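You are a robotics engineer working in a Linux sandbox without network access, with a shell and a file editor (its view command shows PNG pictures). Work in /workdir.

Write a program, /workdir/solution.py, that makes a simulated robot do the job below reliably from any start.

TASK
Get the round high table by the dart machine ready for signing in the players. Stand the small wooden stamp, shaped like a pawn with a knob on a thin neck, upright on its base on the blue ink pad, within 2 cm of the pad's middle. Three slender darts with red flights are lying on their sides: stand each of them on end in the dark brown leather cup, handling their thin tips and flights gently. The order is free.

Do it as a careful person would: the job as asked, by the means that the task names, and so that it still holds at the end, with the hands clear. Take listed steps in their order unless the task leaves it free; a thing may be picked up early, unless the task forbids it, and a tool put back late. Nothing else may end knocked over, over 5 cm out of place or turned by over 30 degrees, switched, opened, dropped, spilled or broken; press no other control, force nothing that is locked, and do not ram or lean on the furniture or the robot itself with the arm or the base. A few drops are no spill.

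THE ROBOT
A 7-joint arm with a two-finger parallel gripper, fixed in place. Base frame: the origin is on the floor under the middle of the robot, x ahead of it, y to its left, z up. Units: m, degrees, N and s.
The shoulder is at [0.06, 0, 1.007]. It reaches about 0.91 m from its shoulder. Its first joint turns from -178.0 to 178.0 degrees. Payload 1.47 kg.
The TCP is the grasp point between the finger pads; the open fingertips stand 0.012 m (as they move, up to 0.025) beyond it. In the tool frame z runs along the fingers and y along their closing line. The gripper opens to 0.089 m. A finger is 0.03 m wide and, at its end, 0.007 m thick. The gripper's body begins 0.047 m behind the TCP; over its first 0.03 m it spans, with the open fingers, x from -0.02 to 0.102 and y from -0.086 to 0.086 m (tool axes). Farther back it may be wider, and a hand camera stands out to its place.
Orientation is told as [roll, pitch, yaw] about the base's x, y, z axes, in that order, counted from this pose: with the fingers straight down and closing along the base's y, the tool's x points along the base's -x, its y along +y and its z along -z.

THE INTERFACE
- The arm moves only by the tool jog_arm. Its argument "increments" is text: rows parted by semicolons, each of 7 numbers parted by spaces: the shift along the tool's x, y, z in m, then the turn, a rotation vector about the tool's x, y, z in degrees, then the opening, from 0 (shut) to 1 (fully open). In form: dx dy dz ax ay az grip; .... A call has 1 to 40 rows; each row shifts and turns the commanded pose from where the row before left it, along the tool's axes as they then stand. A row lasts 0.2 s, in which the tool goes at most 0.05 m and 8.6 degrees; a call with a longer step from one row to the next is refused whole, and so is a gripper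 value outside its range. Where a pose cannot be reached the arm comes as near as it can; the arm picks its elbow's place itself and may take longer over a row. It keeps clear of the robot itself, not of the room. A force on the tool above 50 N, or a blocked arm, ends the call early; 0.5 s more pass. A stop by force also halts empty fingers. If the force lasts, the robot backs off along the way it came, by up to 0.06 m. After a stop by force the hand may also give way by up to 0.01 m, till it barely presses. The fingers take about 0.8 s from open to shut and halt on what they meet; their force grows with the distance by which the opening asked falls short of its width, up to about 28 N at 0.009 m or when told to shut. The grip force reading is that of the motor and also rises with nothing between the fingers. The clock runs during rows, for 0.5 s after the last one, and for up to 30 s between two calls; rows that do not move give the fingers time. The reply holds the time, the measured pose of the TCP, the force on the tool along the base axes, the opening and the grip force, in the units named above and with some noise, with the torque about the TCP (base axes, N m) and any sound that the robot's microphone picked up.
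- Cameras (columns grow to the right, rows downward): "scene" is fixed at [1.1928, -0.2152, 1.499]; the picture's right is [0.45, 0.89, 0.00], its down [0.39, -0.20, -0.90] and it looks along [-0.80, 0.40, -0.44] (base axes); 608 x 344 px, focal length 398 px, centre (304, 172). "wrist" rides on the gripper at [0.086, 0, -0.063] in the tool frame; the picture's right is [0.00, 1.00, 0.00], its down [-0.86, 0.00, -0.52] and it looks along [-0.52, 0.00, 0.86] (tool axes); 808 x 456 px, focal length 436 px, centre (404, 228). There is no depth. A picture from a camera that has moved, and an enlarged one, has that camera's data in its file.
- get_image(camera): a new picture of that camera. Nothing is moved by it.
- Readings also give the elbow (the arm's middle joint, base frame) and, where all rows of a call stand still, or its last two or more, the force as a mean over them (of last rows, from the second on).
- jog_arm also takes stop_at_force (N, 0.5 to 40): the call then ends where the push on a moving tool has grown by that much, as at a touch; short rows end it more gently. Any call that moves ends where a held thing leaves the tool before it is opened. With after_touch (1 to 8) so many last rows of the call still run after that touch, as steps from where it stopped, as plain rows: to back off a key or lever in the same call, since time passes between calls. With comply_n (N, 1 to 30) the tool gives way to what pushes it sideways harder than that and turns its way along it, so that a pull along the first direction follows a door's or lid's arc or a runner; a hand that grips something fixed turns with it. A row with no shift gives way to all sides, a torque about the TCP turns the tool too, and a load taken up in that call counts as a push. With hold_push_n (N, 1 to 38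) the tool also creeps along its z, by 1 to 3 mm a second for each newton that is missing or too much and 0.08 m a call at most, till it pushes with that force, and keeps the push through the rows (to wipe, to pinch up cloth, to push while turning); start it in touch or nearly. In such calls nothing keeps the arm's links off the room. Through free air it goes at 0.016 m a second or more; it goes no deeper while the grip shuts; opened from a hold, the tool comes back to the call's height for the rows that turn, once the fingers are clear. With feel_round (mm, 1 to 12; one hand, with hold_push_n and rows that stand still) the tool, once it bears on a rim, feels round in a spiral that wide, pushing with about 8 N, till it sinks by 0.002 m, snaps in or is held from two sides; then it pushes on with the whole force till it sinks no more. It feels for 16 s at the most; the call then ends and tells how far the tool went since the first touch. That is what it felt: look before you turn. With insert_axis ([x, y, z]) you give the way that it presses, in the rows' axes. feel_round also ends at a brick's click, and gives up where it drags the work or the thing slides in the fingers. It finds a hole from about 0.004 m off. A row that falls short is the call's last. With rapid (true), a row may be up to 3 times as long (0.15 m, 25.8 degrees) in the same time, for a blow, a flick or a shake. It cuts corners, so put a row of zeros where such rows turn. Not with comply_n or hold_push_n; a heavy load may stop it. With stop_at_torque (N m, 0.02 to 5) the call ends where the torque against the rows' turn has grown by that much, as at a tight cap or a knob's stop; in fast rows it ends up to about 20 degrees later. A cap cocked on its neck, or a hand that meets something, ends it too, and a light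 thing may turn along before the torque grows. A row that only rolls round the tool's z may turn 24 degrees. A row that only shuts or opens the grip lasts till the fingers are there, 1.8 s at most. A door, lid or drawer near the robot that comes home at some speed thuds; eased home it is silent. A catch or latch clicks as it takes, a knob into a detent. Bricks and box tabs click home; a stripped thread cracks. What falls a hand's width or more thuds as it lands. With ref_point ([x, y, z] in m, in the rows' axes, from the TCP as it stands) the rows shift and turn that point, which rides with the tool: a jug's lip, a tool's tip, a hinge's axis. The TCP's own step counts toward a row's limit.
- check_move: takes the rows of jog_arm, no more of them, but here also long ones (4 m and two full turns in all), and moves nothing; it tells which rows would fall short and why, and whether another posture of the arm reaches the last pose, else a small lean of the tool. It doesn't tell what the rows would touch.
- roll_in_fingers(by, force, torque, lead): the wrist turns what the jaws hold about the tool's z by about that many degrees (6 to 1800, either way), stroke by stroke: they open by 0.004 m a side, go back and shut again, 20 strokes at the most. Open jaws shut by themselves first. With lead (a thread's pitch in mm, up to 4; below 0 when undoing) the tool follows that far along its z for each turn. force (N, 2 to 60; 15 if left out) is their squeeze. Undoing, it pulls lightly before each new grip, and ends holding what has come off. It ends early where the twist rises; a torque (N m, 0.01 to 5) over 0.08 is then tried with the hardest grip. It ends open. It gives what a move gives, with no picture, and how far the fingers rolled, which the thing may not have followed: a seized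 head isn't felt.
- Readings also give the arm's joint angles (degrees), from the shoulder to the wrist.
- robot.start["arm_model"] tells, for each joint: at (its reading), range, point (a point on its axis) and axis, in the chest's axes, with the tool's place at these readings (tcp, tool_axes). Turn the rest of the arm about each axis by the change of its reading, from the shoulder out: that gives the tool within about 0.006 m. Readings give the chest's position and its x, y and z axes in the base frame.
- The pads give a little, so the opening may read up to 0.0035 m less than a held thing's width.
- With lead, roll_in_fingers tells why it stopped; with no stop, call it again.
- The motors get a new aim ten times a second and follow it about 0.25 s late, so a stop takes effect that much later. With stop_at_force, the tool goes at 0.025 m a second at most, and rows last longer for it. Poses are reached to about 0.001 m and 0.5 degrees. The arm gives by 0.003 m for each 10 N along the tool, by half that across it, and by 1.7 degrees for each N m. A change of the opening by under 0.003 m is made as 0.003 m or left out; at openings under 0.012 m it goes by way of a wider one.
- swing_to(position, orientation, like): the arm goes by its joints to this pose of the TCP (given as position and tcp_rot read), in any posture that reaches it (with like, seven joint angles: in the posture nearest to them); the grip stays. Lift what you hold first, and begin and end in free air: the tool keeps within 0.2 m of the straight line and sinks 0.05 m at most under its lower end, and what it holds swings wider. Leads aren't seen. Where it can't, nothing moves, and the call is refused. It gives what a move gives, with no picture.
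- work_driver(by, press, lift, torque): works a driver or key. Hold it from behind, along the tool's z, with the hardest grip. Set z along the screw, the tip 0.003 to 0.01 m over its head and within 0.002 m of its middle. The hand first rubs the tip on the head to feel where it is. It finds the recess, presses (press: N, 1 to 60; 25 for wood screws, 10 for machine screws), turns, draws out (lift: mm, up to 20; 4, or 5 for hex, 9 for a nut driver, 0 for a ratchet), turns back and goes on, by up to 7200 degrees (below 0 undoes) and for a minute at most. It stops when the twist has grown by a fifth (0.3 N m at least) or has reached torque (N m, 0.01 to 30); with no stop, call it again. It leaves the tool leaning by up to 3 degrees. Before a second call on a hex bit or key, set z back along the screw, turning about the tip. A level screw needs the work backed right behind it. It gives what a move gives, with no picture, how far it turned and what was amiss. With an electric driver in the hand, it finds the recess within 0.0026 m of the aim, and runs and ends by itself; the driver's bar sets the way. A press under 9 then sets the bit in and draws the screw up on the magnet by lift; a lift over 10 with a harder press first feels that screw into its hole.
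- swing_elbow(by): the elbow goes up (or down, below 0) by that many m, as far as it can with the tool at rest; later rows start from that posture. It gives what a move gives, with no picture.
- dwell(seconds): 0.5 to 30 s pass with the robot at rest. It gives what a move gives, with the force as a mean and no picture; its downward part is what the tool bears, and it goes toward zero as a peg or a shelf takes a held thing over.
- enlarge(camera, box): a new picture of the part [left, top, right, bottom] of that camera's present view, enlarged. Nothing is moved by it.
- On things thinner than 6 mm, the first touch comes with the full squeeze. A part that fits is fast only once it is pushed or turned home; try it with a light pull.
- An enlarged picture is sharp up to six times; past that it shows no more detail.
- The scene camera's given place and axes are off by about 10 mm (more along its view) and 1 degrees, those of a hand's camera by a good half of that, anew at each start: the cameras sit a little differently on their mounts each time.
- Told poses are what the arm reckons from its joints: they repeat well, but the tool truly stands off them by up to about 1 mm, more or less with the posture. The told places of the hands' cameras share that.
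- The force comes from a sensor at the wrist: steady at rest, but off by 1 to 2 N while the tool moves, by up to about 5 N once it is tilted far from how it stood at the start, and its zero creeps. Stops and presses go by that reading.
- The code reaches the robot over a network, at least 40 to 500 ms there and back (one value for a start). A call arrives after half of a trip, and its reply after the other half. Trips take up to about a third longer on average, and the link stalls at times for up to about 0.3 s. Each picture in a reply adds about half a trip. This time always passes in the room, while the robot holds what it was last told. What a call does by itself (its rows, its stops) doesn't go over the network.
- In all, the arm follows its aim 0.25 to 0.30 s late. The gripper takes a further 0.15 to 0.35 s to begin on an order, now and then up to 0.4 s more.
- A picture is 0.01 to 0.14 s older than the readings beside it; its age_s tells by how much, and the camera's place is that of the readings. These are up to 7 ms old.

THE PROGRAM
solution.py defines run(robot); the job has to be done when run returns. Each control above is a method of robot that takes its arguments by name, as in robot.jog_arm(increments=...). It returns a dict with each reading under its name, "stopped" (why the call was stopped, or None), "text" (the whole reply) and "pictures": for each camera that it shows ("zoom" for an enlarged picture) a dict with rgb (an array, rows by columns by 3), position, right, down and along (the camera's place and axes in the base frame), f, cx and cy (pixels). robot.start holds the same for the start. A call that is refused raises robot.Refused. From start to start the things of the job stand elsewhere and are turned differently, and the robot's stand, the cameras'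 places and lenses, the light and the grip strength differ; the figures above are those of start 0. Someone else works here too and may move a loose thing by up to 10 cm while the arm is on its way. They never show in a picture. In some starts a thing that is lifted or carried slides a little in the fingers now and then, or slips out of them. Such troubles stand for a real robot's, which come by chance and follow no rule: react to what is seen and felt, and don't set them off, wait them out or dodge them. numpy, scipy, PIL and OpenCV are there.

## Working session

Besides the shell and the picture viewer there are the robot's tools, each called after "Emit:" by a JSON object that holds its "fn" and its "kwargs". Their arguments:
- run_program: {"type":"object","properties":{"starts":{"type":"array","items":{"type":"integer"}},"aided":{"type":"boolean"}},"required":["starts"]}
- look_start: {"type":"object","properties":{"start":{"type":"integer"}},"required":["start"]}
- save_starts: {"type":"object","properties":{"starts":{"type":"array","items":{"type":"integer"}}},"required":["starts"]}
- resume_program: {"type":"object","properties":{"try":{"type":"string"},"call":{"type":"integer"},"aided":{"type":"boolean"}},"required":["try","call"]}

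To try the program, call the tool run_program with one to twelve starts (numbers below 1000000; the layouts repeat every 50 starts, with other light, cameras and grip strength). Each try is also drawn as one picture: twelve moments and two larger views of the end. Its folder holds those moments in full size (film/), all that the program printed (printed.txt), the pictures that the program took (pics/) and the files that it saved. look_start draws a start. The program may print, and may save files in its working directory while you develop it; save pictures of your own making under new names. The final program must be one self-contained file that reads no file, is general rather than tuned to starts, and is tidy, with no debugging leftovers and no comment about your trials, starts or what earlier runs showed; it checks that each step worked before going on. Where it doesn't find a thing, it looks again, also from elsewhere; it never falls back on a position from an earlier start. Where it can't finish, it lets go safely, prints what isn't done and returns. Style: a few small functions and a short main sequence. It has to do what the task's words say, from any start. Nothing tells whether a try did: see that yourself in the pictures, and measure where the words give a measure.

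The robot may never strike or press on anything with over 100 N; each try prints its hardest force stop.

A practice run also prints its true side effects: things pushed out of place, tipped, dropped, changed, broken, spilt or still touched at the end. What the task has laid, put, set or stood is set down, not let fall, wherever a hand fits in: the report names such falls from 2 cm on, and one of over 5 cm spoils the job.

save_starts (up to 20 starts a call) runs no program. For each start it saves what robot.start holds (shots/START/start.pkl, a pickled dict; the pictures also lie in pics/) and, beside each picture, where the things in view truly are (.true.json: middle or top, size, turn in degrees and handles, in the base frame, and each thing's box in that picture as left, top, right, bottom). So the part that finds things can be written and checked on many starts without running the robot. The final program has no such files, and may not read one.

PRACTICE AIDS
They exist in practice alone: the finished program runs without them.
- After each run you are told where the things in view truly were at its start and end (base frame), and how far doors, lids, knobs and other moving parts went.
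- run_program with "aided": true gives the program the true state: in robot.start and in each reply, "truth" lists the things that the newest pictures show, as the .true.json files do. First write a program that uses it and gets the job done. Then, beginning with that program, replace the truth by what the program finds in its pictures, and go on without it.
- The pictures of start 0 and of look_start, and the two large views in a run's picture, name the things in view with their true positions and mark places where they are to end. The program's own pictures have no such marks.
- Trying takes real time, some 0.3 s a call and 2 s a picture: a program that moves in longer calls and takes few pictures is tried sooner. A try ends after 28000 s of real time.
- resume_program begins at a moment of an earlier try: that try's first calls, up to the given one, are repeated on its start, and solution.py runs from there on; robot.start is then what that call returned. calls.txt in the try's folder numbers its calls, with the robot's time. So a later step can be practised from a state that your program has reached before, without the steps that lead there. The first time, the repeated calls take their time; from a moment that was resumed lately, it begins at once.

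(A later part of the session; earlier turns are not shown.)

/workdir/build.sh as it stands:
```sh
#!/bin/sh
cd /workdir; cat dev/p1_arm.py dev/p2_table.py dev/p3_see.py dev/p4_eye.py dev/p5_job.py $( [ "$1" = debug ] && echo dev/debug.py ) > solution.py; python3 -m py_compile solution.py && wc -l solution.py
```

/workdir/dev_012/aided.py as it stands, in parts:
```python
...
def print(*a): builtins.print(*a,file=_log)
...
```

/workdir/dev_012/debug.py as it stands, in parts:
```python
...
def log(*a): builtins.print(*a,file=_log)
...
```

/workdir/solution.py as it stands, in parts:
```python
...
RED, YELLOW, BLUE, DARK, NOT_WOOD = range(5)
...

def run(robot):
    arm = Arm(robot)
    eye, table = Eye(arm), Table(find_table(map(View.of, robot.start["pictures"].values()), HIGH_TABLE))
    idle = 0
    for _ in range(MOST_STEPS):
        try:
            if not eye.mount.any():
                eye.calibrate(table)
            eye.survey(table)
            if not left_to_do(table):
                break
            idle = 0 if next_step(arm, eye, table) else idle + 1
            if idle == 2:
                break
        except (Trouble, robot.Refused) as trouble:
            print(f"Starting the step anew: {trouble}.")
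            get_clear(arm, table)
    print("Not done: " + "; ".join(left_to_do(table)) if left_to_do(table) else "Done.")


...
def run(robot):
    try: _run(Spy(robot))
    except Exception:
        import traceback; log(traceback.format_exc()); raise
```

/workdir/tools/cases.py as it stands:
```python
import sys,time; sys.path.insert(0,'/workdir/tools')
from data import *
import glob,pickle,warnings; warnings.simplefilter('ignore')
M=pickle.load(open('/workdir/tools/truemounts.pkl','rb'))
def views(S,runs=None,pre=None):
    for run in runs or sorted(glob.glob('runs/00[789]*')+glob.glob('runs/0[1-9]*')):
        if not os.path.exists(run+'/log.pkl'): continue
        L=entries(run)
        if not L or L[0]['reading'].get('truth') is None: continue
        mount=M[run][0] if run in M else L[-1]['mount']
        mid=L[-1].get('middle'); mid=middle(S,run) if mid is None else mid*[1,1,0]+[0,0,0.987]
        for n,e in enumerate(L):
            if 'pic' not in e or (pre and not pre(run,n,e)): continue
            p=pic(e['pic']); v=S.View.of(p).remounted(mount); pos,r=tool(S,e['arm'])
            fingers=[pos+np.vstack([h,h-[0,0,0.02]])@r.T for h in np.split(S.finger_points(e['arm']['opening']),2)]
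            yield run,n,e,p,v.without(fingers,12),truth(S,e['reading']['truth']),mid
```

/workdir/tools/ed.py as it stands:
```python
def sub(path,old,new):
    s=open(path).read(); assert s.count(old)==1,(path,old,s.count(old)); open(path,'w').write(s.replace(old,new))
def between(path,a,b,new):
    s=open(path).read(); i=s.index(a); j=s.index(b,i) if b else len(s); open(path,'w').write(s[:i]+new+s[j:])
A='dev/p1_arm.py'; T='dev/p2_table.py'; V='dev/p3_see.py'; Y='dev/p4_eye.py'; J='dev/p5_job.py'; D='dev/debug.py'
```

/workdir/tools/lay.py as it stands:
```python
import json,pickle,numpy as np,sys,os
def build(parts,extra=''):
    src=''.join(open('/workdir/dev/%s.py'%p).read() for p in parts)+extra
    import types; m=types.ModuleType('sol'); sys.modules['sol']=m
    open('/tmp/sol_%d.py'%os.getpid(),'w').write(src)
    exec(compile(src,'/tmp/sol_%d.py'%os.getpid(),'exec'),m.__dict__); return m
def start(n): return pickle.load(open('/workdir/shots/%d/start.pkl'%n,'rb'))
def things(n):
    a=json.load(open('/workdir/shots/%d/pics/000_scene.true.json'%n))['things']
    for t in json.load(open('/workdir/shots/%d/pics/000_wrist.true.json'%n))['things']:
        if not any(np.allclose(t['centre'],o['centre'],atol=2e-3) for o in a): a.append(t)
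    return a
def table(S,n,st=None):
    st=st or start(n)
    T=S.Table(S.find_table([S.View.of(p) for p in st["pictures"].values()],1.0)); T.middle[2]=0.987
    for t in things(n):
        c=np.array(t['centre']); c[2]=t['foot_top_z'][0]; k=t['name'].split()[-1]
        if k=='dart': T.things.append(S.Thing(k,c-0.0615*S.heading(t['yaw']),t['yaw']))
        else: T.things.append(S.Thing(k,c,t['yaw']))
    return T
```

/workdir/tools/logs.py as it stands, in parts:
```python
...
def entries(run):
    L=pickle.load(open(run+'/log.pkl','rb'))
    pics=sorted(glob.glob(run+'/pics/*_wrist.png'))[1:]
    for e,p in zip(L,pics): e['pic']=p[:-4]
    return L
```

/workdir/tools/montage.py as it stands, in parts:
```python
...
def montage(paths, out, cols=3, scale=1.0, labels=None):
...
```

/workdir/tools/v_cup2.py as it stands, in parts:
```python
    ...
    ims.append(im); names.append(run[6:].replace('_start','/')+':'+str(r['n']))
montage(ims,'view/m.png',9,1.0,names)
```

View /workdir/runs/013_start83/film.png

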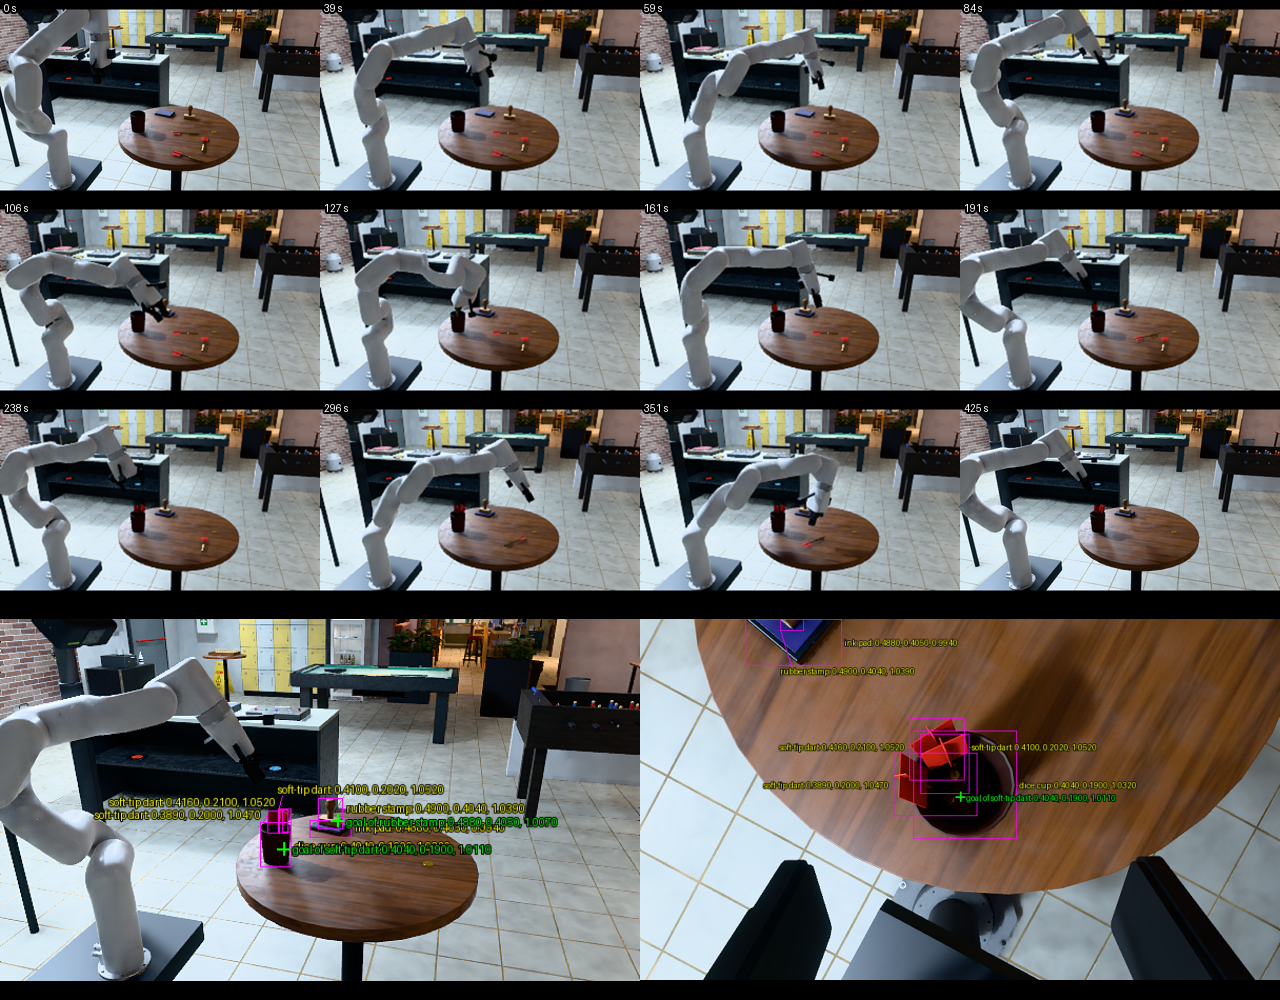

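```bash
cd /workdir && python3 - <<'E'
import re,glob,numpy as np
rows=[];far=[]
for f in sorted(glob.glob('runs/01[0-3]*/log.txt')+glob.glob('runs/009*/log.txt')):
    L=open(f).read().split('\n'); mid=None; t0=None; mode=''
    worst=0
    for l in L:
        if l.startswith('CAL'):
            mid=np.array(list(map(float,re.findall(r'\[([^\]]*)\]',l)[2].split())))
        if l.startswith('TAKE'): t0=None; mode=l[:10]; held=False
        if l.startswith(('LAY_','CUP SIDE','SET_')): mode=l[:8]
        if l.startswith(('SURVEY','LEAVE')): t0=None; mode=''
        m=re.match(r'\s+\d+ (jog|swi) t([\d.]+) \[([^\]]*)\] F\[.*?\] o([\d.]+)',l)
        if m and mode:
            t=float(m[2]); p=np.array(list(map(float,m[3].split(',')))); o=float(m[4])
            if t0 is None and mode.startswith('TAKE') and (0.002<o<0.012 or (0.02<o<0.034 and 'STAMP' in mode)): t0=t
            if t0 is not None and mid is not None:
                r=np.linalg.norm((p-mid)[:2]); worst=max(worst,r)
                if 'left the tool' in l: rows.append((f[5:16],mode,round(t-t0,1),round(p[2]-0.987,3),round(r,3)))
    far.append((round(worst,3),f[5:16]))
for r in rows: print(r)
print(sorted(far)[::-1][:20])
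E
```

```text
('009_start2/', 'SET_STAM', 3.4, np.float64(0.096), np.float64(0.029))
('010_start53', 'SET_STAM', 2.9, np.float64(0.1), np.float64(0.169))
('010_start53', 'CUP SIDE', 3.2, np.float64(0.126), np.float64(0.111))
('010_start53', 'CUP SIDE', 3.2, np.float64(0.096), np.float64(0.064))
('010_start53', 'TAKE DART ', 1.3, np.float64(0.053), np.float64(0.124))
('010_start53', 'LAY_DART', 2.4, np.float64(0.054), np.float64(0.094))
('010_start53', 'CUP SIDE', 3.1, np.float64(0.1), np.float64(0.038))
('010_start55', 'LAY_DART', 6.6, np.float64(0.081), np.float64(0.183))
('011_start53', 'SET_STAM', 5.9, np.float64(0.113), np.float64(0.13))
('011_start53', 'SET_STAM', 3.4, np.float64(0.118), np.float64(0.163))
('011_start53', 'CUP SIDE', 3.1, np.float64(0.123), np.float64(0.109))
('011_start53', 'CUP SIDE', 26.6, np.float64(0.32), np.float64(0.28))
('012_start54', 'TAKE DART ', 1.9, np.float64(0.054), np.float64(0.094))
('012_start54', 'CUP SIDE', 3.9, np.float64(0.172), np.float64(0.061))
('012_start74', 'CUP SIDE', 3.9, np.float64(0.131), np.float64(0.096))
('012_start74', 'LAY_DART', 4.1, np.float64(0.051), np.float64(0.117))
('012_start75', 'TAKE DART ', 2.0, np.float64(0.053), np.float64(0.099))
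('012_start75', 'TAKE DART ', 2.8, np.float64(0.065), np.float64(0.094))
('013_start33', 'TAKE DART ', 1.4, np.float64(0.052), np.float64(0.236))
('013_start33', 'LAY_DART', 2.6, np.float64(0.053), np.float64(0.083))
('013_start33', 'LAY_DART', 2.6, np.float64(0.053), np.float64(0.199))
('013_start35', 'LAY_DART', 4.4, np.float64(0.051), np.float64(0.086))
('013_start83', 'LAY_DART', 4.0, np.float64(0.099), np.float64(0.165))
('013_start83', 'LAY_DART', 4.1, np.float64(0.082), np.float64(0.137))
('013_start83', 'LAY_DART', 7.8, np.float64(0.055), np.float64(0.113))
('013_start85', 'TAKE DART ', 1.6, np.float64(0.053), np.float64(0.057))
('013_start88', 'LAY_DART', 2.7, np.float64(0.054), np.float64(0.185))
[(np.float64(0.317), '011_start53'), (np.float64(0.291), '010_start60'), (np.float64(0.289), '010_start65'), (np.float64(0.28), '012_start73'), (np.float64(0.277), '013_start34'), (np.float64(0.272), '010_start81'), (np.float64(0.265), '010_start51'), (np.float64(0.259), '012_start80'), (np.float64(0.259), '009_start2/'), (np.float64(0.258), '013_start72'), (np.float64(0.258), '010_start55'), (np.float64(0.258), '010_start53'), (np.float64(0.257), '013_start53'), (np.float64(0.257), '010_start57'), (np.float64(0.256), '012_start75'), (np.float64(0.255), '010_start82'), (np.float64(0.253), '012_start74'), (np.float64(0.253), '012_start72'), (np.float64(0.25), '012_start69'), (np.float64(0.249), '012_start70')]
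```

```bash
cd /workdir && cp -r dev dev_013 && ./build.sh && awk 'length>120' solution.py; grep -nE "truth|open\(|pickle|log\(|print\(" solution.py; sed -n '/^def colour_cues/,/^@dataclass/p' solution.py; sed -n '/^class Eye/,/^# ---.*taking a thing/p' solution.py
```

```text
1115 solution.py
403:    ink, dark = (blue - np.maximum(red, green)) / scale / 0.5, np.log(level / (bright + 3)) / 2.2
409:            (0.27 - np.log((red + 6) / (np.maximum(green, blue) + 6))) / 0.24]
1113:            print(f"Starting the step anew: {trouble}.")
1115:    print("Not done: " + "; ".join(left_to_do(table)) if left_to_do(table) else "Done.")
def colour_cues(rgb):
    """For each pixel, how much it looks like a flight, like brass or pale wood, ink, the cup, and unlike the table."""
    red, green, blue = cv2.split(cv2.GaussianBlur(np.array(rgb, np.float32), (0, 0), 0.7))
    wood = (red > 1.25 * green) & (green > 1.25 * blue) & (red < 2.5 * green) & (red > 30)
    level = 90.0
    if wood.sum() > 3000:
        level, green = np.median(red[wood]), green * np.median((red + blue)[wood] / (2 * green[wood]))
    bright, off_wood = np.max([red, green, blue], axis=0), red + blue - 2 * green
    around = cv2.morphologyEx(green, cv2.MORPH_OPEN, np.ones((41, 41)))
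    shine = (green - around) / (np.maximum(around, 0.6 * level) + 10) - 0.7
    glint = (red > 240) & (blue > 170) & (red > blue + 10) & (shine > 0.3)
    halo = 12 * cv2.GaussianBlur(np.float32(glint), (0, 0), 6)  # a glint tints what is round it
    scale = np.maximum(bright, 0.6 * level) + 10
    ink, dark = (blue - np.maximum(red, green)) / scale / 0.5, np.log(level / (bright + 3)) / 2.2
    lit_leather = np.minimum(1 - (green - blue) / (0.25 * bright + 4), 3 * dark).clip(0, 0.6) - 3 * ink.clip(0)
    cues = [np.minimum(red - green, off_wood) / (np.maximum(bright, level) + 10) / 0.6,
            np.maximum(np.minimum(green - blue, -off_wood) / scale / 0.3 - halo, shine),
            ink,
            np.maximum(dark, lit_leather),
            (0.27 - np.log((red + 6) / (np.maximum(green, blue) + 6))) / 0.24]
    cues = [cue.clip(0, 1).astype(np.float32) for cue in cues]
    cues[DARK][ndimage.binary_dilation(cues[RED] > 0.5, iterations=3)] = np.nan  # flights cover the cup's rim
    return cues


@dataclass
class Eye:
    """Looks with the hand's camera."""

    def __init__(self, arm):
        self.arm, self.mount = arm, np.zeros(6)
        self.seemed_gone = []

    def aim(self, table, target, distance, azimuth=0, slant=CAMERA_SLANT):
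        """Brings the camera above a target, leaning outward no more than it must; tells whether it could."""
        out = bearing(-inward(self.arm, target))
        rot = turn(heading(out - 90), np.arange(0.0, 56, 5)) @ slanted(out + azimuth, slant)
        along = rot @ turn(heading(-90), CAMERA_SLANT) @ UP
        position = target - distance * along - rot @ CAMERA_AT
        q, spare = self.arm.model.rate([(position, rot, FULL_OPENING)], table.posts())
        if spare.max() > 0.02:
            self.arm.travel(q[(spare > 0.02).argmax()], table.posts())
            if self.arm.load is None and self.arm.opening < FULL_OPENING:
                self.arm.jaws(FULL_OPENING)
        return spare.max() > 0.02

    def shoot(self):
        """A view as the camera's told place gives it, and the fingers that stand in it."""
        arm = self.arm
        fingers = np.split(finger_points(arm.reading["opening"]), 2)
        fingers = [arm.position + np.vstack([finger, finger - 0.02 * UP]) @ arm.rot.T for finger in fingers]
        return View.of(arm.robot.get_image(camera="wrist")["pictures"]["wrist"]), fingers

    def clear(self, view, fingers):
        return view.remounted(self.mount).without(fingers, 12)

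    def view(self):
        return self.clear(*self.shoot())

    def confirm(self, table, thing):
        """Measures a thing anew. If it seems gone the step ends, unless a close look has since found it there."""
        view, pattern = self.view(), PATTERNS[thing.shape]
        again = pattern.fit(view, thing.mark, thing.yaw + np.arange(-8, 9, 2))[1]
        if again.matches(thing) and pattern.suits(view, again, np.mean):
            table.note(again)
        elif pattern.share(view, thing) > pattern.in_sight + 0.1 and not any(map(thing.matches, self.seemed_gone)):
            self.seemed_gone.append(replace(thing))
            raise Trouble(f"the {thing.kind} is no longer where it was")

    def overviews(self, table):
        return [(table.middle + shift * inward(self.arm, table.middle), 0.44) for shift in (0.13, -0.13)]

    def calibrate(self, table):
        """Finds how the camera sits on its mount, and the table's height, from things seen from several sides."""
        shots = [self.shoot() for vantage in self.overviews(table) if self.aim(table, *vantage)]
        for shot in shots:
            sightings(self.clear(*shot), table)
        target = np.mean([thing.at(0.05) for thing in table.things if thing.kind != "cup"] or [table.middle], 0)
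        sides = [(target, 0.30, 90, 15), (target, 0.30, 0, 50), (target, 0.30, -90, 15)]
        shots += [self.shoot() for vantage in sides if self.aim(table, *vantage)]
        for _ in range(3):
            views = [self.clear(*shot) for shot in shots]
            table.middle, table.things, marks, seen = find_table(views, table.middle[2]), [], [], []
            for index, view in enumerate(views):
                for thing in sightings(view, table):
                    if thing.kind != "stamp" and PATTERNS[thing.shape].share(view, thing) > 0.9:
                        gaps = [np.linalg.norm(thing.mark - other) for other in marks] + [0.025]
                        seen.append((index, np.argmin(gaps), view.pixels(thing.mark)))
                        marks += [thing.mark] * int(np.argmin(gaps) == len(marks))
            if len(seen) < len(marks) + 3:
                raise Trouble("too little was seen to set the camera by")
            told = [view for view, _ in shots]
            self.mount, table.middle[2] = adjusted(told, marks, seen, self.mount, table.middle[2])

    def inspect(self, table, fresh, thing):
        """Puts what is seen from close above in the place of a first sighting; returns it if it bears that out."""
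        if not self.aim(table, thing.mark, 0.25):
            return thing
        fresh.things.remove(thing)
        sightings(view := self.view(), fresh)
        nearby = (new for new in fresh.things if level_distance(new.place, thing.place) < 0.04)
        again = next((new for new in nearby if new.kind == thing.kind), None)
        if again and again.kind == "cup":
            grid = level_grid(again.mark + 0.005 * UP, 0.056, 0.002)
            red = ndimage.binary_opening(view.sample(RED, grid) > 0.6) & (level_distance(grid, again.place) < 0.056)
            table.flights = grid[red] - again.place
        return again

    def wants_close_look(self, thing):
        return thing.kind in ("stamp", "cup") or any(map(thing.matches, self.seemed_gone))

    def survey(self, table):
        """Looks the table over afresh, and from nearer and other sides for as long as something is missing."""
        fresh, sure = Table(table.middle, in_cup=table.in_cup), []
        for vantage in self.overviews(table):
            if self.aim(table, *vantage):
                sightings(self.view(), fresh)
        spots = [old.mark for old in table.things if old.kind != "token" and not any(map(old.matches, fresh.things))]
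        spots += list(table.middle + 0.17 * heading(np.arange(0.0, 360, 60)))
        for slant, spot in product((CAMERA_SLANT, 55), spots):
            for _ in range(6):
                if unsure := [thing for thing in fresh.things if self.wants_close_look(thing) and thing not in sure]:
                    sure.append(self.inspect(table, fresh, unsure[-1]))
            if fresh.all_found():
                break
            if self.aim(table, spot, 0.30, 0, slant):
                sightings(self.view(), fresh)
        table.things = fresh.things


# ---------------------------------------------------------------- taking a thing
```

```bash
cd /workdir && python3 - <<'E'
import sys; sys.path.insert(0,'tools')
from ed import *
between(V,'    if wood.sum() > 3000:','    cues[DARK][ndimage','''    if wood.sum() > 3000:  # the table's wood sets the brightness and evens out the colour cast
        level, green = np.median(red[wood]), green * np.median((red + blue)[wood] / (2 * green[wood]))
    bright, off_wood = np.max([red, green, blue], axis=0), red + blue - 2 * green
    scale = np.maximum(bright, 0.6 * level) + 10
    around = cv2.morphologyEx(green, cv2.MORPH_OPEN, np.ones((41, 41)))
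    shine = (green - around) / (np.maximum(around, 0.6 * level) + 10) - 0.7
    glint = (red > 240) & (blue > 170) & (red > blue + 10) & (shine > 0.3)
    halo = 12 * cv2.GaussianBlur(np.float32(glint), (0, 0), 6)  # a glint tints what is round it

    flight = np.minimum(red - green, off_wood) / (np.maximum(bright, level) + 10) / 0.6
    brass = np.maximum(np.minimum(green - blue, -off_wood) / scale / 0.3 - halo, shine)
    ink = (blue - np.maximum(red, green)) / scale / 0.5
    dark = np.log(level / (bright + 3)) / 2.2
    lit_leather = np.minimum(1 - (green - blue) / (0.25 * bright + 4), 3 * dark).clip(0, 0.6) - 3 * ink.clip(0)
    not_wood = (0.27 - np.log((red + 6) / (np.maximum(green, blue) + 6))) / 0.24
    cues = [cue.clip(0, 1).astype(np.float32) for cue in (flight, brass, ink, np.maximum(dark, lit_leather), not_wood)]
''')
sub(Y,'''        self.seemed_gone = []
''','''        self.seemed_gone = []  # sightings that a later look or the fingers did not bear out
''')
sub(J,'''def run(robot):
''','''def run(robot):
    """Looks and takes one step at a time, till nothing is left to do or no step can be taken."""
''')
E
./build.sh && awk 'length>120' solution.py; python3 tools/t_cup2.py | head -1; sed -n '/^def run/,$p' solution.py; md5sum solution.py
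```

```text
1116 solution.py
close 407 356 [1.  2.  2.9] q [0.2  0.22 0.34] extra 0
def run(robot):
    """Looks and takes one step at a time, till nothing is left to do or no step can be taken."""
    arm = Arm(robot)
    eye, table = Eye(arm), Table(find_table(map(View.of, robot.start["pictures"].values()), HIGH_TABLE))
    idle = 0
    for _ in range(MOST_STEPS):
        try:
            if not eye.mount.any():
                eye.calibrate(table)
            eye.survey(table)
            if not left_to_do(table):
                break
            idle = 0 if next_step(arm, eye, table) else idle + 1
            if idle == 2:
                break
        except (Trouble, robot.Refused) as trouble:
            print(f"Starting the step anew: {trouble}.")
            get_clear(arm, table)
    print("Not done: " + "; ".join(left_to_do(table)) if left_to_do(table) else "Done.")
c8970423347d4d8330bd307a2cae0da7  solution.py
```

Emit:
{"fn": "run_program", "kwargs": {"starts": [40,41,42,43,44,45,46,47,48,49], "aided": false}}

```text
start 40: the program ran to its end; ended at 413 s after 213 calls; force stops 0; side effects: none; picture: runs/014_start40/film.png
truly, at the start (base frame, m): rubber stamp middle [0.584, 0.32, 1.026], turned -135.0 degrees; ink pad middle [0.544, 0.409, 0.994], turned 130.0 degrees; soft-tip dart middle [0.656, 0.23, 0.992], turned -81.0 degrees; dice cup middle [0.397, 0.113, 1.032], turned -173.0 degrees; soft-tip dart middle [0.71, 0.114, 0.992], turned -130.0 degrees; soft-tip dart middle [0.785, 0.101, 0.992], turned 32.0 degrees
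truly, at the end (base frame, m): rubber stamp middle [0.545, 0.409, 1.039], turned -95.0 degrees; ink pad middle [0.544, 0.409, 0.994], turned 130.0 degrees; soft-tip dart middle [0.377, 0.1, 1.052], turned -134.0 degrees; dice cup middle [0.397, 0.113, 1.032], turned -173.0 degrees; soft-tip dart middle [0.406, 0.092, 1.051], turned -85.0 degrees; soft-tip dart middle [0.386, 0.101, 1.052], turned -134.0 degrees
Starting the step anew: the fingers missed the dart.
Done.

start 41: the program ran to its end; ended at 428 s after 204 calls; force stops 0; side effects: none; picture: runs/014_start41/film.png
truly, at the start (base frame, m): rubber stamp middle [0.466, -0.168, 1.026], turned 180.0 degrees; ink pad middle [0.659, -0.249, 0.994], turned -139.0 degrees; soft-tip dart middle [0.583, -0.378, 0.992], turned -177.0 degrees; dice cup middle [0.419, -0.38, 1.032], turned 108.0 degrees; soft-tip dart middle [0.713, -0.443, 0.992], turned 130.0 degrees; soft-tip dart middle [0.587, -0.501, 0.992], turned -50.0 degrees
truly, at the end (base frame, m): rubber stamp middle [0.657, -0.249, 1.039], turned -169.0 degrees; ink pad middle [0.659, -0.249, 0.994], turned -139.0 degrees; soft-tip dart middle [0.411, -0.392, 1.052], turned -131.0 degrees; dice cup middle [0.419, -0.38, 1.032], turned 108.0 degrees; soft-tip dart middle [0.405, -0.4, 1.052], turned -119.0 degrees; soft-tip dart middle [0.436, -0.396, 1.052], turned -57.0 degrees
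Done.

start 42: the program ran to its end; ended at 392 s after 196 calls; force stops 0; side effects: none; picture: runs/014_start42/film.png
truly, at the start (base frame, m): rubber stamp middle [0.436, 0.333, 1.026], turned -135.0 degrees; ink pad middle [0.522, 0.479, 0.994], turned 58.0 degrees; soft-tip dart middle [0.636, 0.188, 0.992], turned -132.0 degrees; dice cup middle [0.525, 0.246, 1.032], turned -47.0 degrees; soft-tip dart middle [0.593, 0.081, 0.992], turned -42.0 degrees; soft-tip dart middle [0.73, 0.098, 0.992], turned 1.0 degrees
truly, at the end (base frame, m): rubber stamp middle [0.522, 0.479, 1.039], turned -121.0 degrees; ink pad middle [0.522, 0.479, 0.994], turned 58.0 degrees; soft-tip dart middle [0.549, 0.247, 1.052], turned 10.0 degrees; dice cup middle [0.525, 0.246, 1.032], turned -47.0 degrees; soft-tip dart middle [0.524, 0.269, 1.052], turned 79.0 degrees; soft-tip dart middle [0.54, 0.256, 1.051], turned 36.0 degrees; brass token middle [0.693, 0.402, 0.988], turned 109.0 degrees
Done.

start 43: the program ran to its end; ended at 356 s after 195 calls; force stops 0; side effects: none; picture: runs/014_start43/film.png
truly, at the start (base frame, m): rubber stamp middle [0.61, 0.257, 1.026], turned 135.0 degrees; ink pad middle [0.658, 0.339, 0.994], turned -145.0 degrees; soft-tip dart middle [0.571, 0.181, 0.992], turned 108.0 degrees; dice cup middle [0.404, 0.37, 1.032], turned -8.0 degrees; soft-tip dart middle [0.644, 0.02, 0.992], turned -51.0 degrees; soft-tip dart middle [0.484, 0.039, 0.992], turned -24.0 degrees
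truly, at the end (base frame, m): rubber stamp middle [0.657, 0.339, 1.039], turned 154.0 degrees; ink pad middle [0.658, 0.339, 0.994], turned -145.0 degrees; soft-tip dart middle [0.384, 0.384, 1.052], turned 131.0 degrees; dice cup middle [0.404, 0.37, 1.032], turned -8.0 degrees; soft-tip dart middle [0.394, 0.383, 1.052], turned 122.0 degrees; soft-tip dart middle [0.417, 0.388, 1.052], turned 55.0 degrees
Done.

start 44: the program ran to its end; ended at 451 s after 248 calls; force stops 0; side effects: none; picture: runs/014_start44/film.png
truly, at the start (base frame, m): rubber stamp middle [0.509, 0.174, 1.026], turned -135.0 degrees; ink pad middle [0.504, 0.349, 0.994], turned -77.0 degrees; soft-tip dart middle [0.604, 0.248, 0.992], turned -51.0 degrees; dice cup middle [0.501, 0.037, 1.032], turned -57.0 degrees; soft-tip dart middle [0.614, 0.111, 0.992], turned -130.0 degrees; soft-tip dart middle [0.731, 0.197, 0.992], turned -131.0 degrees
truly, at the end (base frame, m): rubber stamp middle [0.503, 0.351, 1.039], turned -108.0 degrees; ink pad middle [0.504, 0.349, 0.994], turned -77.0 degrees; soft-tip dart middle [0.523, 0.031, 1.052], turned -9.0 degrees; dice cup middle [0.501, 0.037, 1.032], turned -57.0 degrees; soft-tip dart middle [0.507, 0.06, 1.052], turned 61.0 degrees; soft-tip dart middle [0.506, 0.05, 1.052], turned 70.0 degrees; brass token middle [0.639, 0.357, 0.988], turned 109.0 degrees
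Done.

start 45: the program ran to its end; ended at 456 s after 261 calls; force stops 0; side effects: none; picture: runs/014_start45/film.png
truly, at the start (base frame, m): rubber stamp middle [0.477, 0.311, 1.026], turned -135.0 degrees; ink pad middle [0.66, 0.361, 0.994], turned -146.0 degrees; soft-tip dart middle [0.57, 0.252, 0.992], turned 88.0 degrees; dice cup middle [0.36, 0.241, 1.032], turned 155.0 degrees; soft-tip dart middle [0.64, 0.188, 0.992], turned 56.0 degrees; soft-tip dart middle [0.729, 0.122, 0.992], turned 69.0 degrees
truly, at the end (base frame, m): rubber stamp middle [0.66, 0.362, 1.039], turned -147.0 degrees; ink pad middle [0.66, 0.361, 0.994], turned -146.0 degrees; soft-tip dart middle [0.382, 0.23, 1.052], turned -21.0 degrees; dice cup middle [0.36, 0.241, 1.032], turned 155.0 degrees; soft-tip dart middle [0.373, 0.26, 1.052], turned 40.0 degrees; soft-tip dart middle [0.376, 0.238, 1.052], turned -13.0 degrees
Done.

start 46: the program ran to its end; ended at 497 s after 236 calls; force stops 0; side effects: none; picture: runs/014_start46/film.png
truly, at the start (base frame, m): rubber stamp middle [0.418, 0.431, 1.026], turned -135.0 degrees; ink pad middle [0.518, 0.391, 0.994], turned -114.0 degrees; soft-tip dart middle [0.59, 0.305, 0.992], turned -132.0 degrees; dice cup middle [0.379, 0.24, 1.032], turned 58.0 degrees; soft-tip dart middle [0.529, 0.167, 0.992], turned -118.0 degrees; soft-tip dart middle [0.587, 0.112, 0.992], turned 61.0 degrees
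truly, at the end (base frame, m): rubber stamp middle [0.518, 0.391, 1.039], turned -129.0 degrees; ink pad middle [0.518, 0.391, 0.994], turned -114.0 degrees; soft-tip dart middle [0.395, 0.238, 1.052], turned -7.0 degrees; dice cup middle [0.38, 0.24, 1.032], turned 59.0 degrees; soft-tip dart middle [0.404, 0.233, 1.052], turned -23.0 degrees; soft-tip dart middle [0.391, 0.26, 1.052], turned 50.0 degrees
Starting the step anew: the held thing left the fingers.
Starting the step anew: the held thing left the fingers.
Done.

start 47: the program ran to its end; ended at 469 s after 250 calls; force stops 0; side effects: none; picture: runs/014_start47/film.png
truly, at the start (base frame, m): rubber stamp middle [0.364, 0.319, 1.026], turned 0.0 degrees; ink pad middle [0.228, 0.286, 0.994], turned 150.0 degrees; soft-tip dart middle [0.164, 0.449, 0.992], turned -58.0 degrees; dice cup middle [0.534, 0.27, 1.032], turned 76.0 degrees; soft-tip dart middle [0.309, 0.495, 0.992], turned 55.0 degrees; soft-tip dart middle [0.29, 0.617, 0.992], turned -1.0 degrees
truly, at the end (base frame, m): rubber stamp middle [0.228, 0.286, 1.039], turned -30.0 degrees; ink pad middle [0.228, 0.286, 0.994], turned 150.0 degrees; soft-tip dart middle [0.551, 0.256, 1.051], turned -28.0 degrees; dice cup middle [0.534, 0.27, 1.032], turned 76.0 degrees; soft-tip dart middle [0.549, 0.29, 1.052], turned 41.0 degrees; soft-tip dart middle [0.545, 0.281, 1.052], turned 43.0 degrees
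Starting the step anew: the held thing left the fingers.
Done.

start 48: the program ran to its end; ended at 375 s after 223 calls; force stops 0; side effects: none; picture: runs/014_start48/film.png
truly, at the start (base frame, m): rubber stamp middle [0.563, 0.446, 1.026], turned -135.0 degrees; ink pad middle [0.456, 0.385, 0.994], turned -47.0 degrees; soft-tip dart middle [0.444, 0.191, 0.992], turned -80.0 degrees; dice cup middle [0.321, 0.255, 1.032], turned 68.0 degrees; soft-tip dart middle [0.556, 0.268, 0.992], turned -130.0 degrees; soft-tip dart middle [0.624, 0.175, 0.992], turned 132.0 degrees
truly, at the end (base frame, m): rubber stamp middle [0.453, 0.389, 1.039], turned -47.0 degrees; ink pad middle [0.456, 0.385, 0.994], turned -47.0 degrees; soft-tip dart middle [0.33, 0.255, 1.052], turned 25.0 degrees; dice cup middle [0.306, 0.249, 1.032], turned 68.0 degrees; soft-tip dart middle [0.306, 0.263, 1.052], turned 97.0 degrees; soft-tip dart middle [0.305, 0.272, 1.052], turned 118.0 degrees
Starting the step anew: the dart is no longer where it was.
Starting the step anew: the cup is no longer where it was.
Done.

start 49: the program ran to its end; ended at 315 s after 186 calls; force stops 0; side effects: none; picture: runs/014_start49/film.png
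truly, at the start (base frame, m): rubber stamp middle [0.567, 0.31, 1.026], turned -135.0 degrees; ink pad middle [0.508, 0.369, 0.994], turned -135.0 degrees; soft-tip dart middle [0.475, 0.085, 0.992], turned -77.0 degrees; dice cup middle [0.431, 0.26, 1.032], turned 158.0 degrees; soft-tip dart middle [0.539, -0.02, 0.992], turned -141.0 degrees; soft-tip dart middle [0.656, 0.058, 0.992], turned -50.0 degrees
truly, at the end (base frame, m): rubber stamp middle [0.508, 0.368, 1.039], turned -135.0 degrees; ink pad middle [0.508, 0.369, 0.994], turned -135.0 degrees; soft-tip dart middle [0.449, 0.247, 1.052], turned -25.0 degrees; dice cup middle [0.431, 0.26, 1.032], turned 158.0 degrees; soft-tip dart middle [0.444, 0.279, 1.052], turned 39.0 degrees; soft-tip dart middle [0.44, 0.271, 1.052], turned 48.0 degrees; brass token middle [0.603, 0.421, 0.988], turned 109.0 degrees
Not done: 1 of the darts not seen to go into the cup
```

```bash
cd /workdir && ls runs/014_start49/pics | tail -24; tail -30 runs/014_start49/calls.txt | cut -c1-200
```

```text
178_wrist.json
178_wrist.png
180_wrist.json
180_wrist.png
187_wrist.json
187_wrist.png
190_wrist.json
190_wrist.png
201_wrist.json
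201_wrist.png
203_wrist.json
203_wrist.png
206_wrist.json
206_wrist.png
209_wrist.json
209_wrist.png
211_wrist.json
211_wrist.png
213_wrist.json
213_wrist.png
216_wrist.json
216_wrist.png
218_wrist.json
218_wrist.png
157 267.2 s swing_to
158 267.3 s get_image
159 268.6 s jog_arm
160 268.7 s get_image
161 272.3 s jog_arm
162 277.9 s jog_arm
163 279.3 s jog_arm
164 280.7 s jog_arm
165 282.4 s jog_arm
166 284.1 s jog_arm
167 286.0 s swing_to
168 287.9 s swing_to
169 289.7 s swing_to
170 289.8 s get_image
171 292.9 s swing_to
172 293.0 s get_image
173 295.4 s swing_to
174 296.7 s swing_to
175 296.8 s get_image
176 299.5 s swing_to
177 299.6 s get_image
178 303.7 s swing_to
179 303.8 s get_image
180 306.9 s swing_to
181 307.0 s get_image
182 309.6 s swing_to
183 310.9 s swing_to
184 311.0 s get_image
185 314.8 s swing_to
186 314.9 s get_image
```

View /workdir/runs/014_start49/film.png

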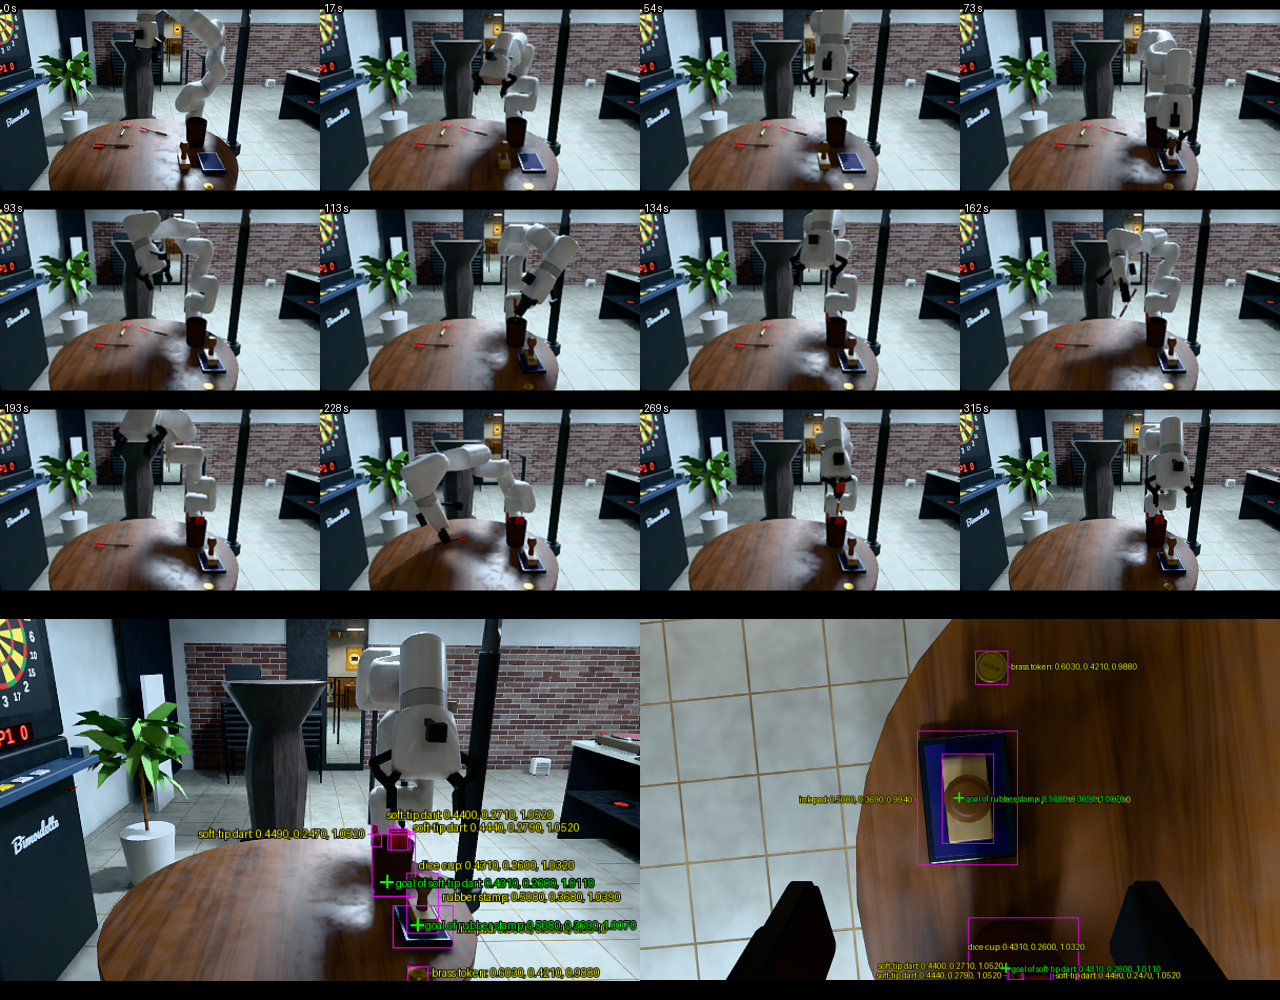

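View /workdir/runs/014_start48/film.png

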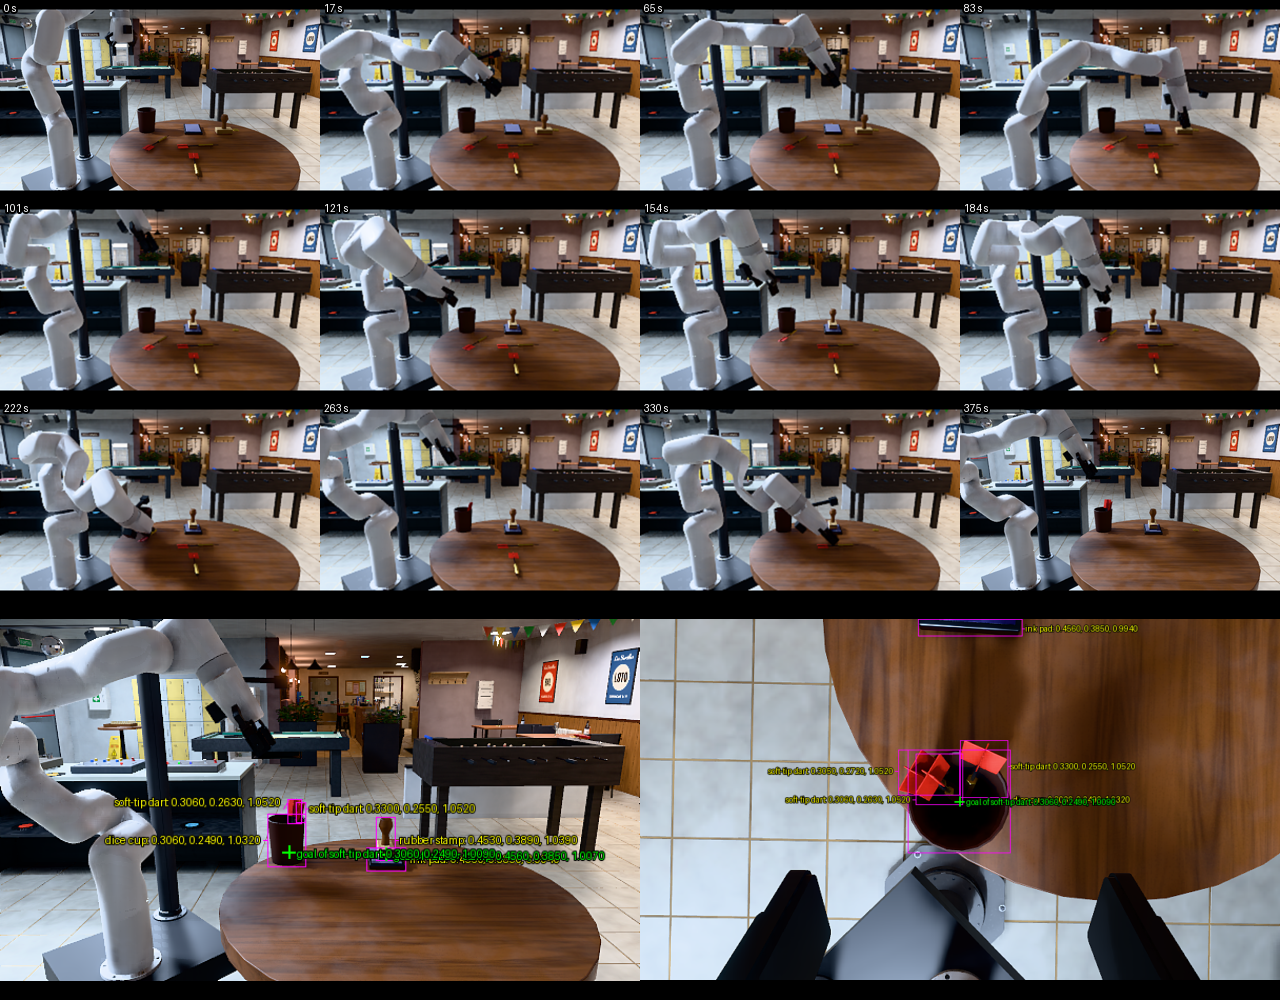

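```bash
cd /workdir && cat tools/data.py | head -60; awk '$2>110 && $2<235' runs/014_start48/calls.txt | tr '\n' ';' | sed 's/ s / /g; s/swing_to/sw/g; s/jog_arm/jog/g; s/get_image/IMG/g'; echo; ls runs/014_start48/pics/*.png | xargs -n1 basename | tr '\n' ' '; cat runs/014_start48/pics/005_wrist.json
```

```text
import sys; sys.path.insert(0,'/workdir/tools')
from lay import *; from logs import *; from montage import montage; import cv2, cam
def pic(p): return cam.load(p)
def tool(S,a): return np.array(a['position']), S.Rotation.from_euler('xyz',a['tcp_rot'],degrees=True).as_matrix()@S.FINGERS_DOWN
def truth(S,tr):
    out=[]
    for t in tr:
        c=np.array(t['centre']); c[2]=t['foot_top_z'][0]; k=t['name'].split()[-1]
        if k=='dart':
            if t['foot_top_z'][1]>1.015: continue
            c=c-0.0615*S.heading(t['yaw']); c[2]=0.987
        if k=='stamp' and t.get('tilt',0)>60: out.append((k,S.Thing('fallen stamp',c-0.039*S.heading(t['yaw']+90),t['yaw']+90))); continue
        out.append((k,S.Thing(k,c,t['yaw'])))
    return out
def middle(S,run):
    return S.find_table([S.View.of(pic(run+'/pics/000_'+c)) for c in ('scene','wrist')],1.0)*[1,1,0]+[0,0,0.987]
58 112.0 sw;59 112.1 IMG;60 114.1 sw;61 114.3 IMG;62 117.2 sw;63 119.1 sw;64 121.1 jog;65 121.3 IMG;66 123.1 jog;67 123.2 IMG;68 124.6 jog;69 126.4 sw;70 128.0 sw;71 129.6 sw;72 131.1 jog;73 131.3 IMG;74 134.6 sw;75 134.8 IMG;76 138.1 sw;77 139.4 sw;78 139.5 IMG;79 142.4 sw;80 142.5 IMG;81 146.0 sw;82 146.2 IMG;83 149.3 sw;84 149.4 IMG;85 152.7 sw;86 154.3 sw;87 156.0 sw;88 157.7 jog;89 157.8 IMG;90 159.6 jog;91 159.8 IMG;92 161.2 jog;93 163.4 jog;94 164.9 jog;95 166.4 jog;96 167.9 sw;97 169.5 sw;98 171.0 sw;99 171.2 IMG;100 173.1 sw;101 174.7 sw;102 175.8 sw;103 179.5 jog;104 181.0 jog;105 182.2 jog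;106 183.9 sw;107 185.6 sw;108 187.2 sw;109 189.3 jog;110 189.4 IMG;111 193.4 sw;112 193.5 IMG;113 197.3 sw;114 198.6 sw;115 198.8 IMG;116 201.1 sw;117 201.3 IMG;118 204.3 sw;119 204.4 IMG;120 207.1 sw;121 207.2 IMG;122 210.2 sw;123 211.8 sw;124 213.5 sw;125 215.0 jog;126 215.1 IMG;127 217.0 jog;128 217.1 IMG;129 218.5 jog;130 220.9 jog;131 222.4 jog;132 223.8 jog;133 225.6 sw;134 227.2 sw;135 228.8 sw;136 228.9 IMG;137 230.5 jog;138 230.7 IMG;139 234.3 jog;
000_scene.png 000_wrist.png 003_wrist.png 006_wrist.png 010_wrist.png 014_wrist.png 017_wrist.png 021_wrist.png 024_wrist.png 026_wrist.png 029_wrist.png 031_wrist.png 034_wrist.png 036_wrist.png 038_wrist.png 043_wrist.png 046_wrist.png 055_wrist.png 065_wrist.png 067_wrist.png 071_wrist.png 073_wrist.png 076_wrist.png 081_wrist.png 083_wrist.png 090_wrist.png 092_wrist.png 096_wrist.png 098_wrist.png 101_wrist.png 103_wrist.png 109_wrist.png 111_wrist.png 120_wrist.png 133_wrist.png 135_wrist.png 139_wrist.png 141_wrist.png 143_wrist.png 145_wrist.png 151_wrist.png 153_wrist.png 162_wrist.png 164_wrist.png 176_wrist.png 178_wrist.png 181_wrist.png 184_wrist.png 186_wrist.png 190_wrist.png 192_wrist.png 200_wrist.png 202_wrist.png 212_wrist.png 214_wrist.png 218_wrist.png 220_wrist.png 222_wrist.png 225_wrist.png 227_wrist.png 236_wrist.png 238_wrist.png 248_wrist.png 251_wrist.png 254_wrist.png 256_wrist.png 258_wrist.png cat: runs/014_start48/pics/005_wrist.json: No such file or directory
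```

```bash
cd /workdir && cat > tools/pp.py <<'E'
from data import *
run=sys.argv[1]; calls=[l.split() for l in open(run+'/calls.txt')]
imgs=[int(c[0]) for c in calls if c[-1]=='get_image']; pics=sorted(glob.glob(run+'/pics/*_wrist.png'))[1:]
want=list(map(int,sys.argv[2:])); ims=[(255*(cv2.imread(pics[imgs.index(w)])/255.)**0.8).astype(np.uint8) for w in want]
montage(ims,'view/m.png',2 if len(ims)<7 else 3,1.0 if len(ims)<7 else 0.7,[str(w) for w in want])
E
sed -i '1a import glob' tools/pp.py; python3 tools/pp.py runs/014_start48 84 89 91 99 117 121
```

```text
(no output)
```

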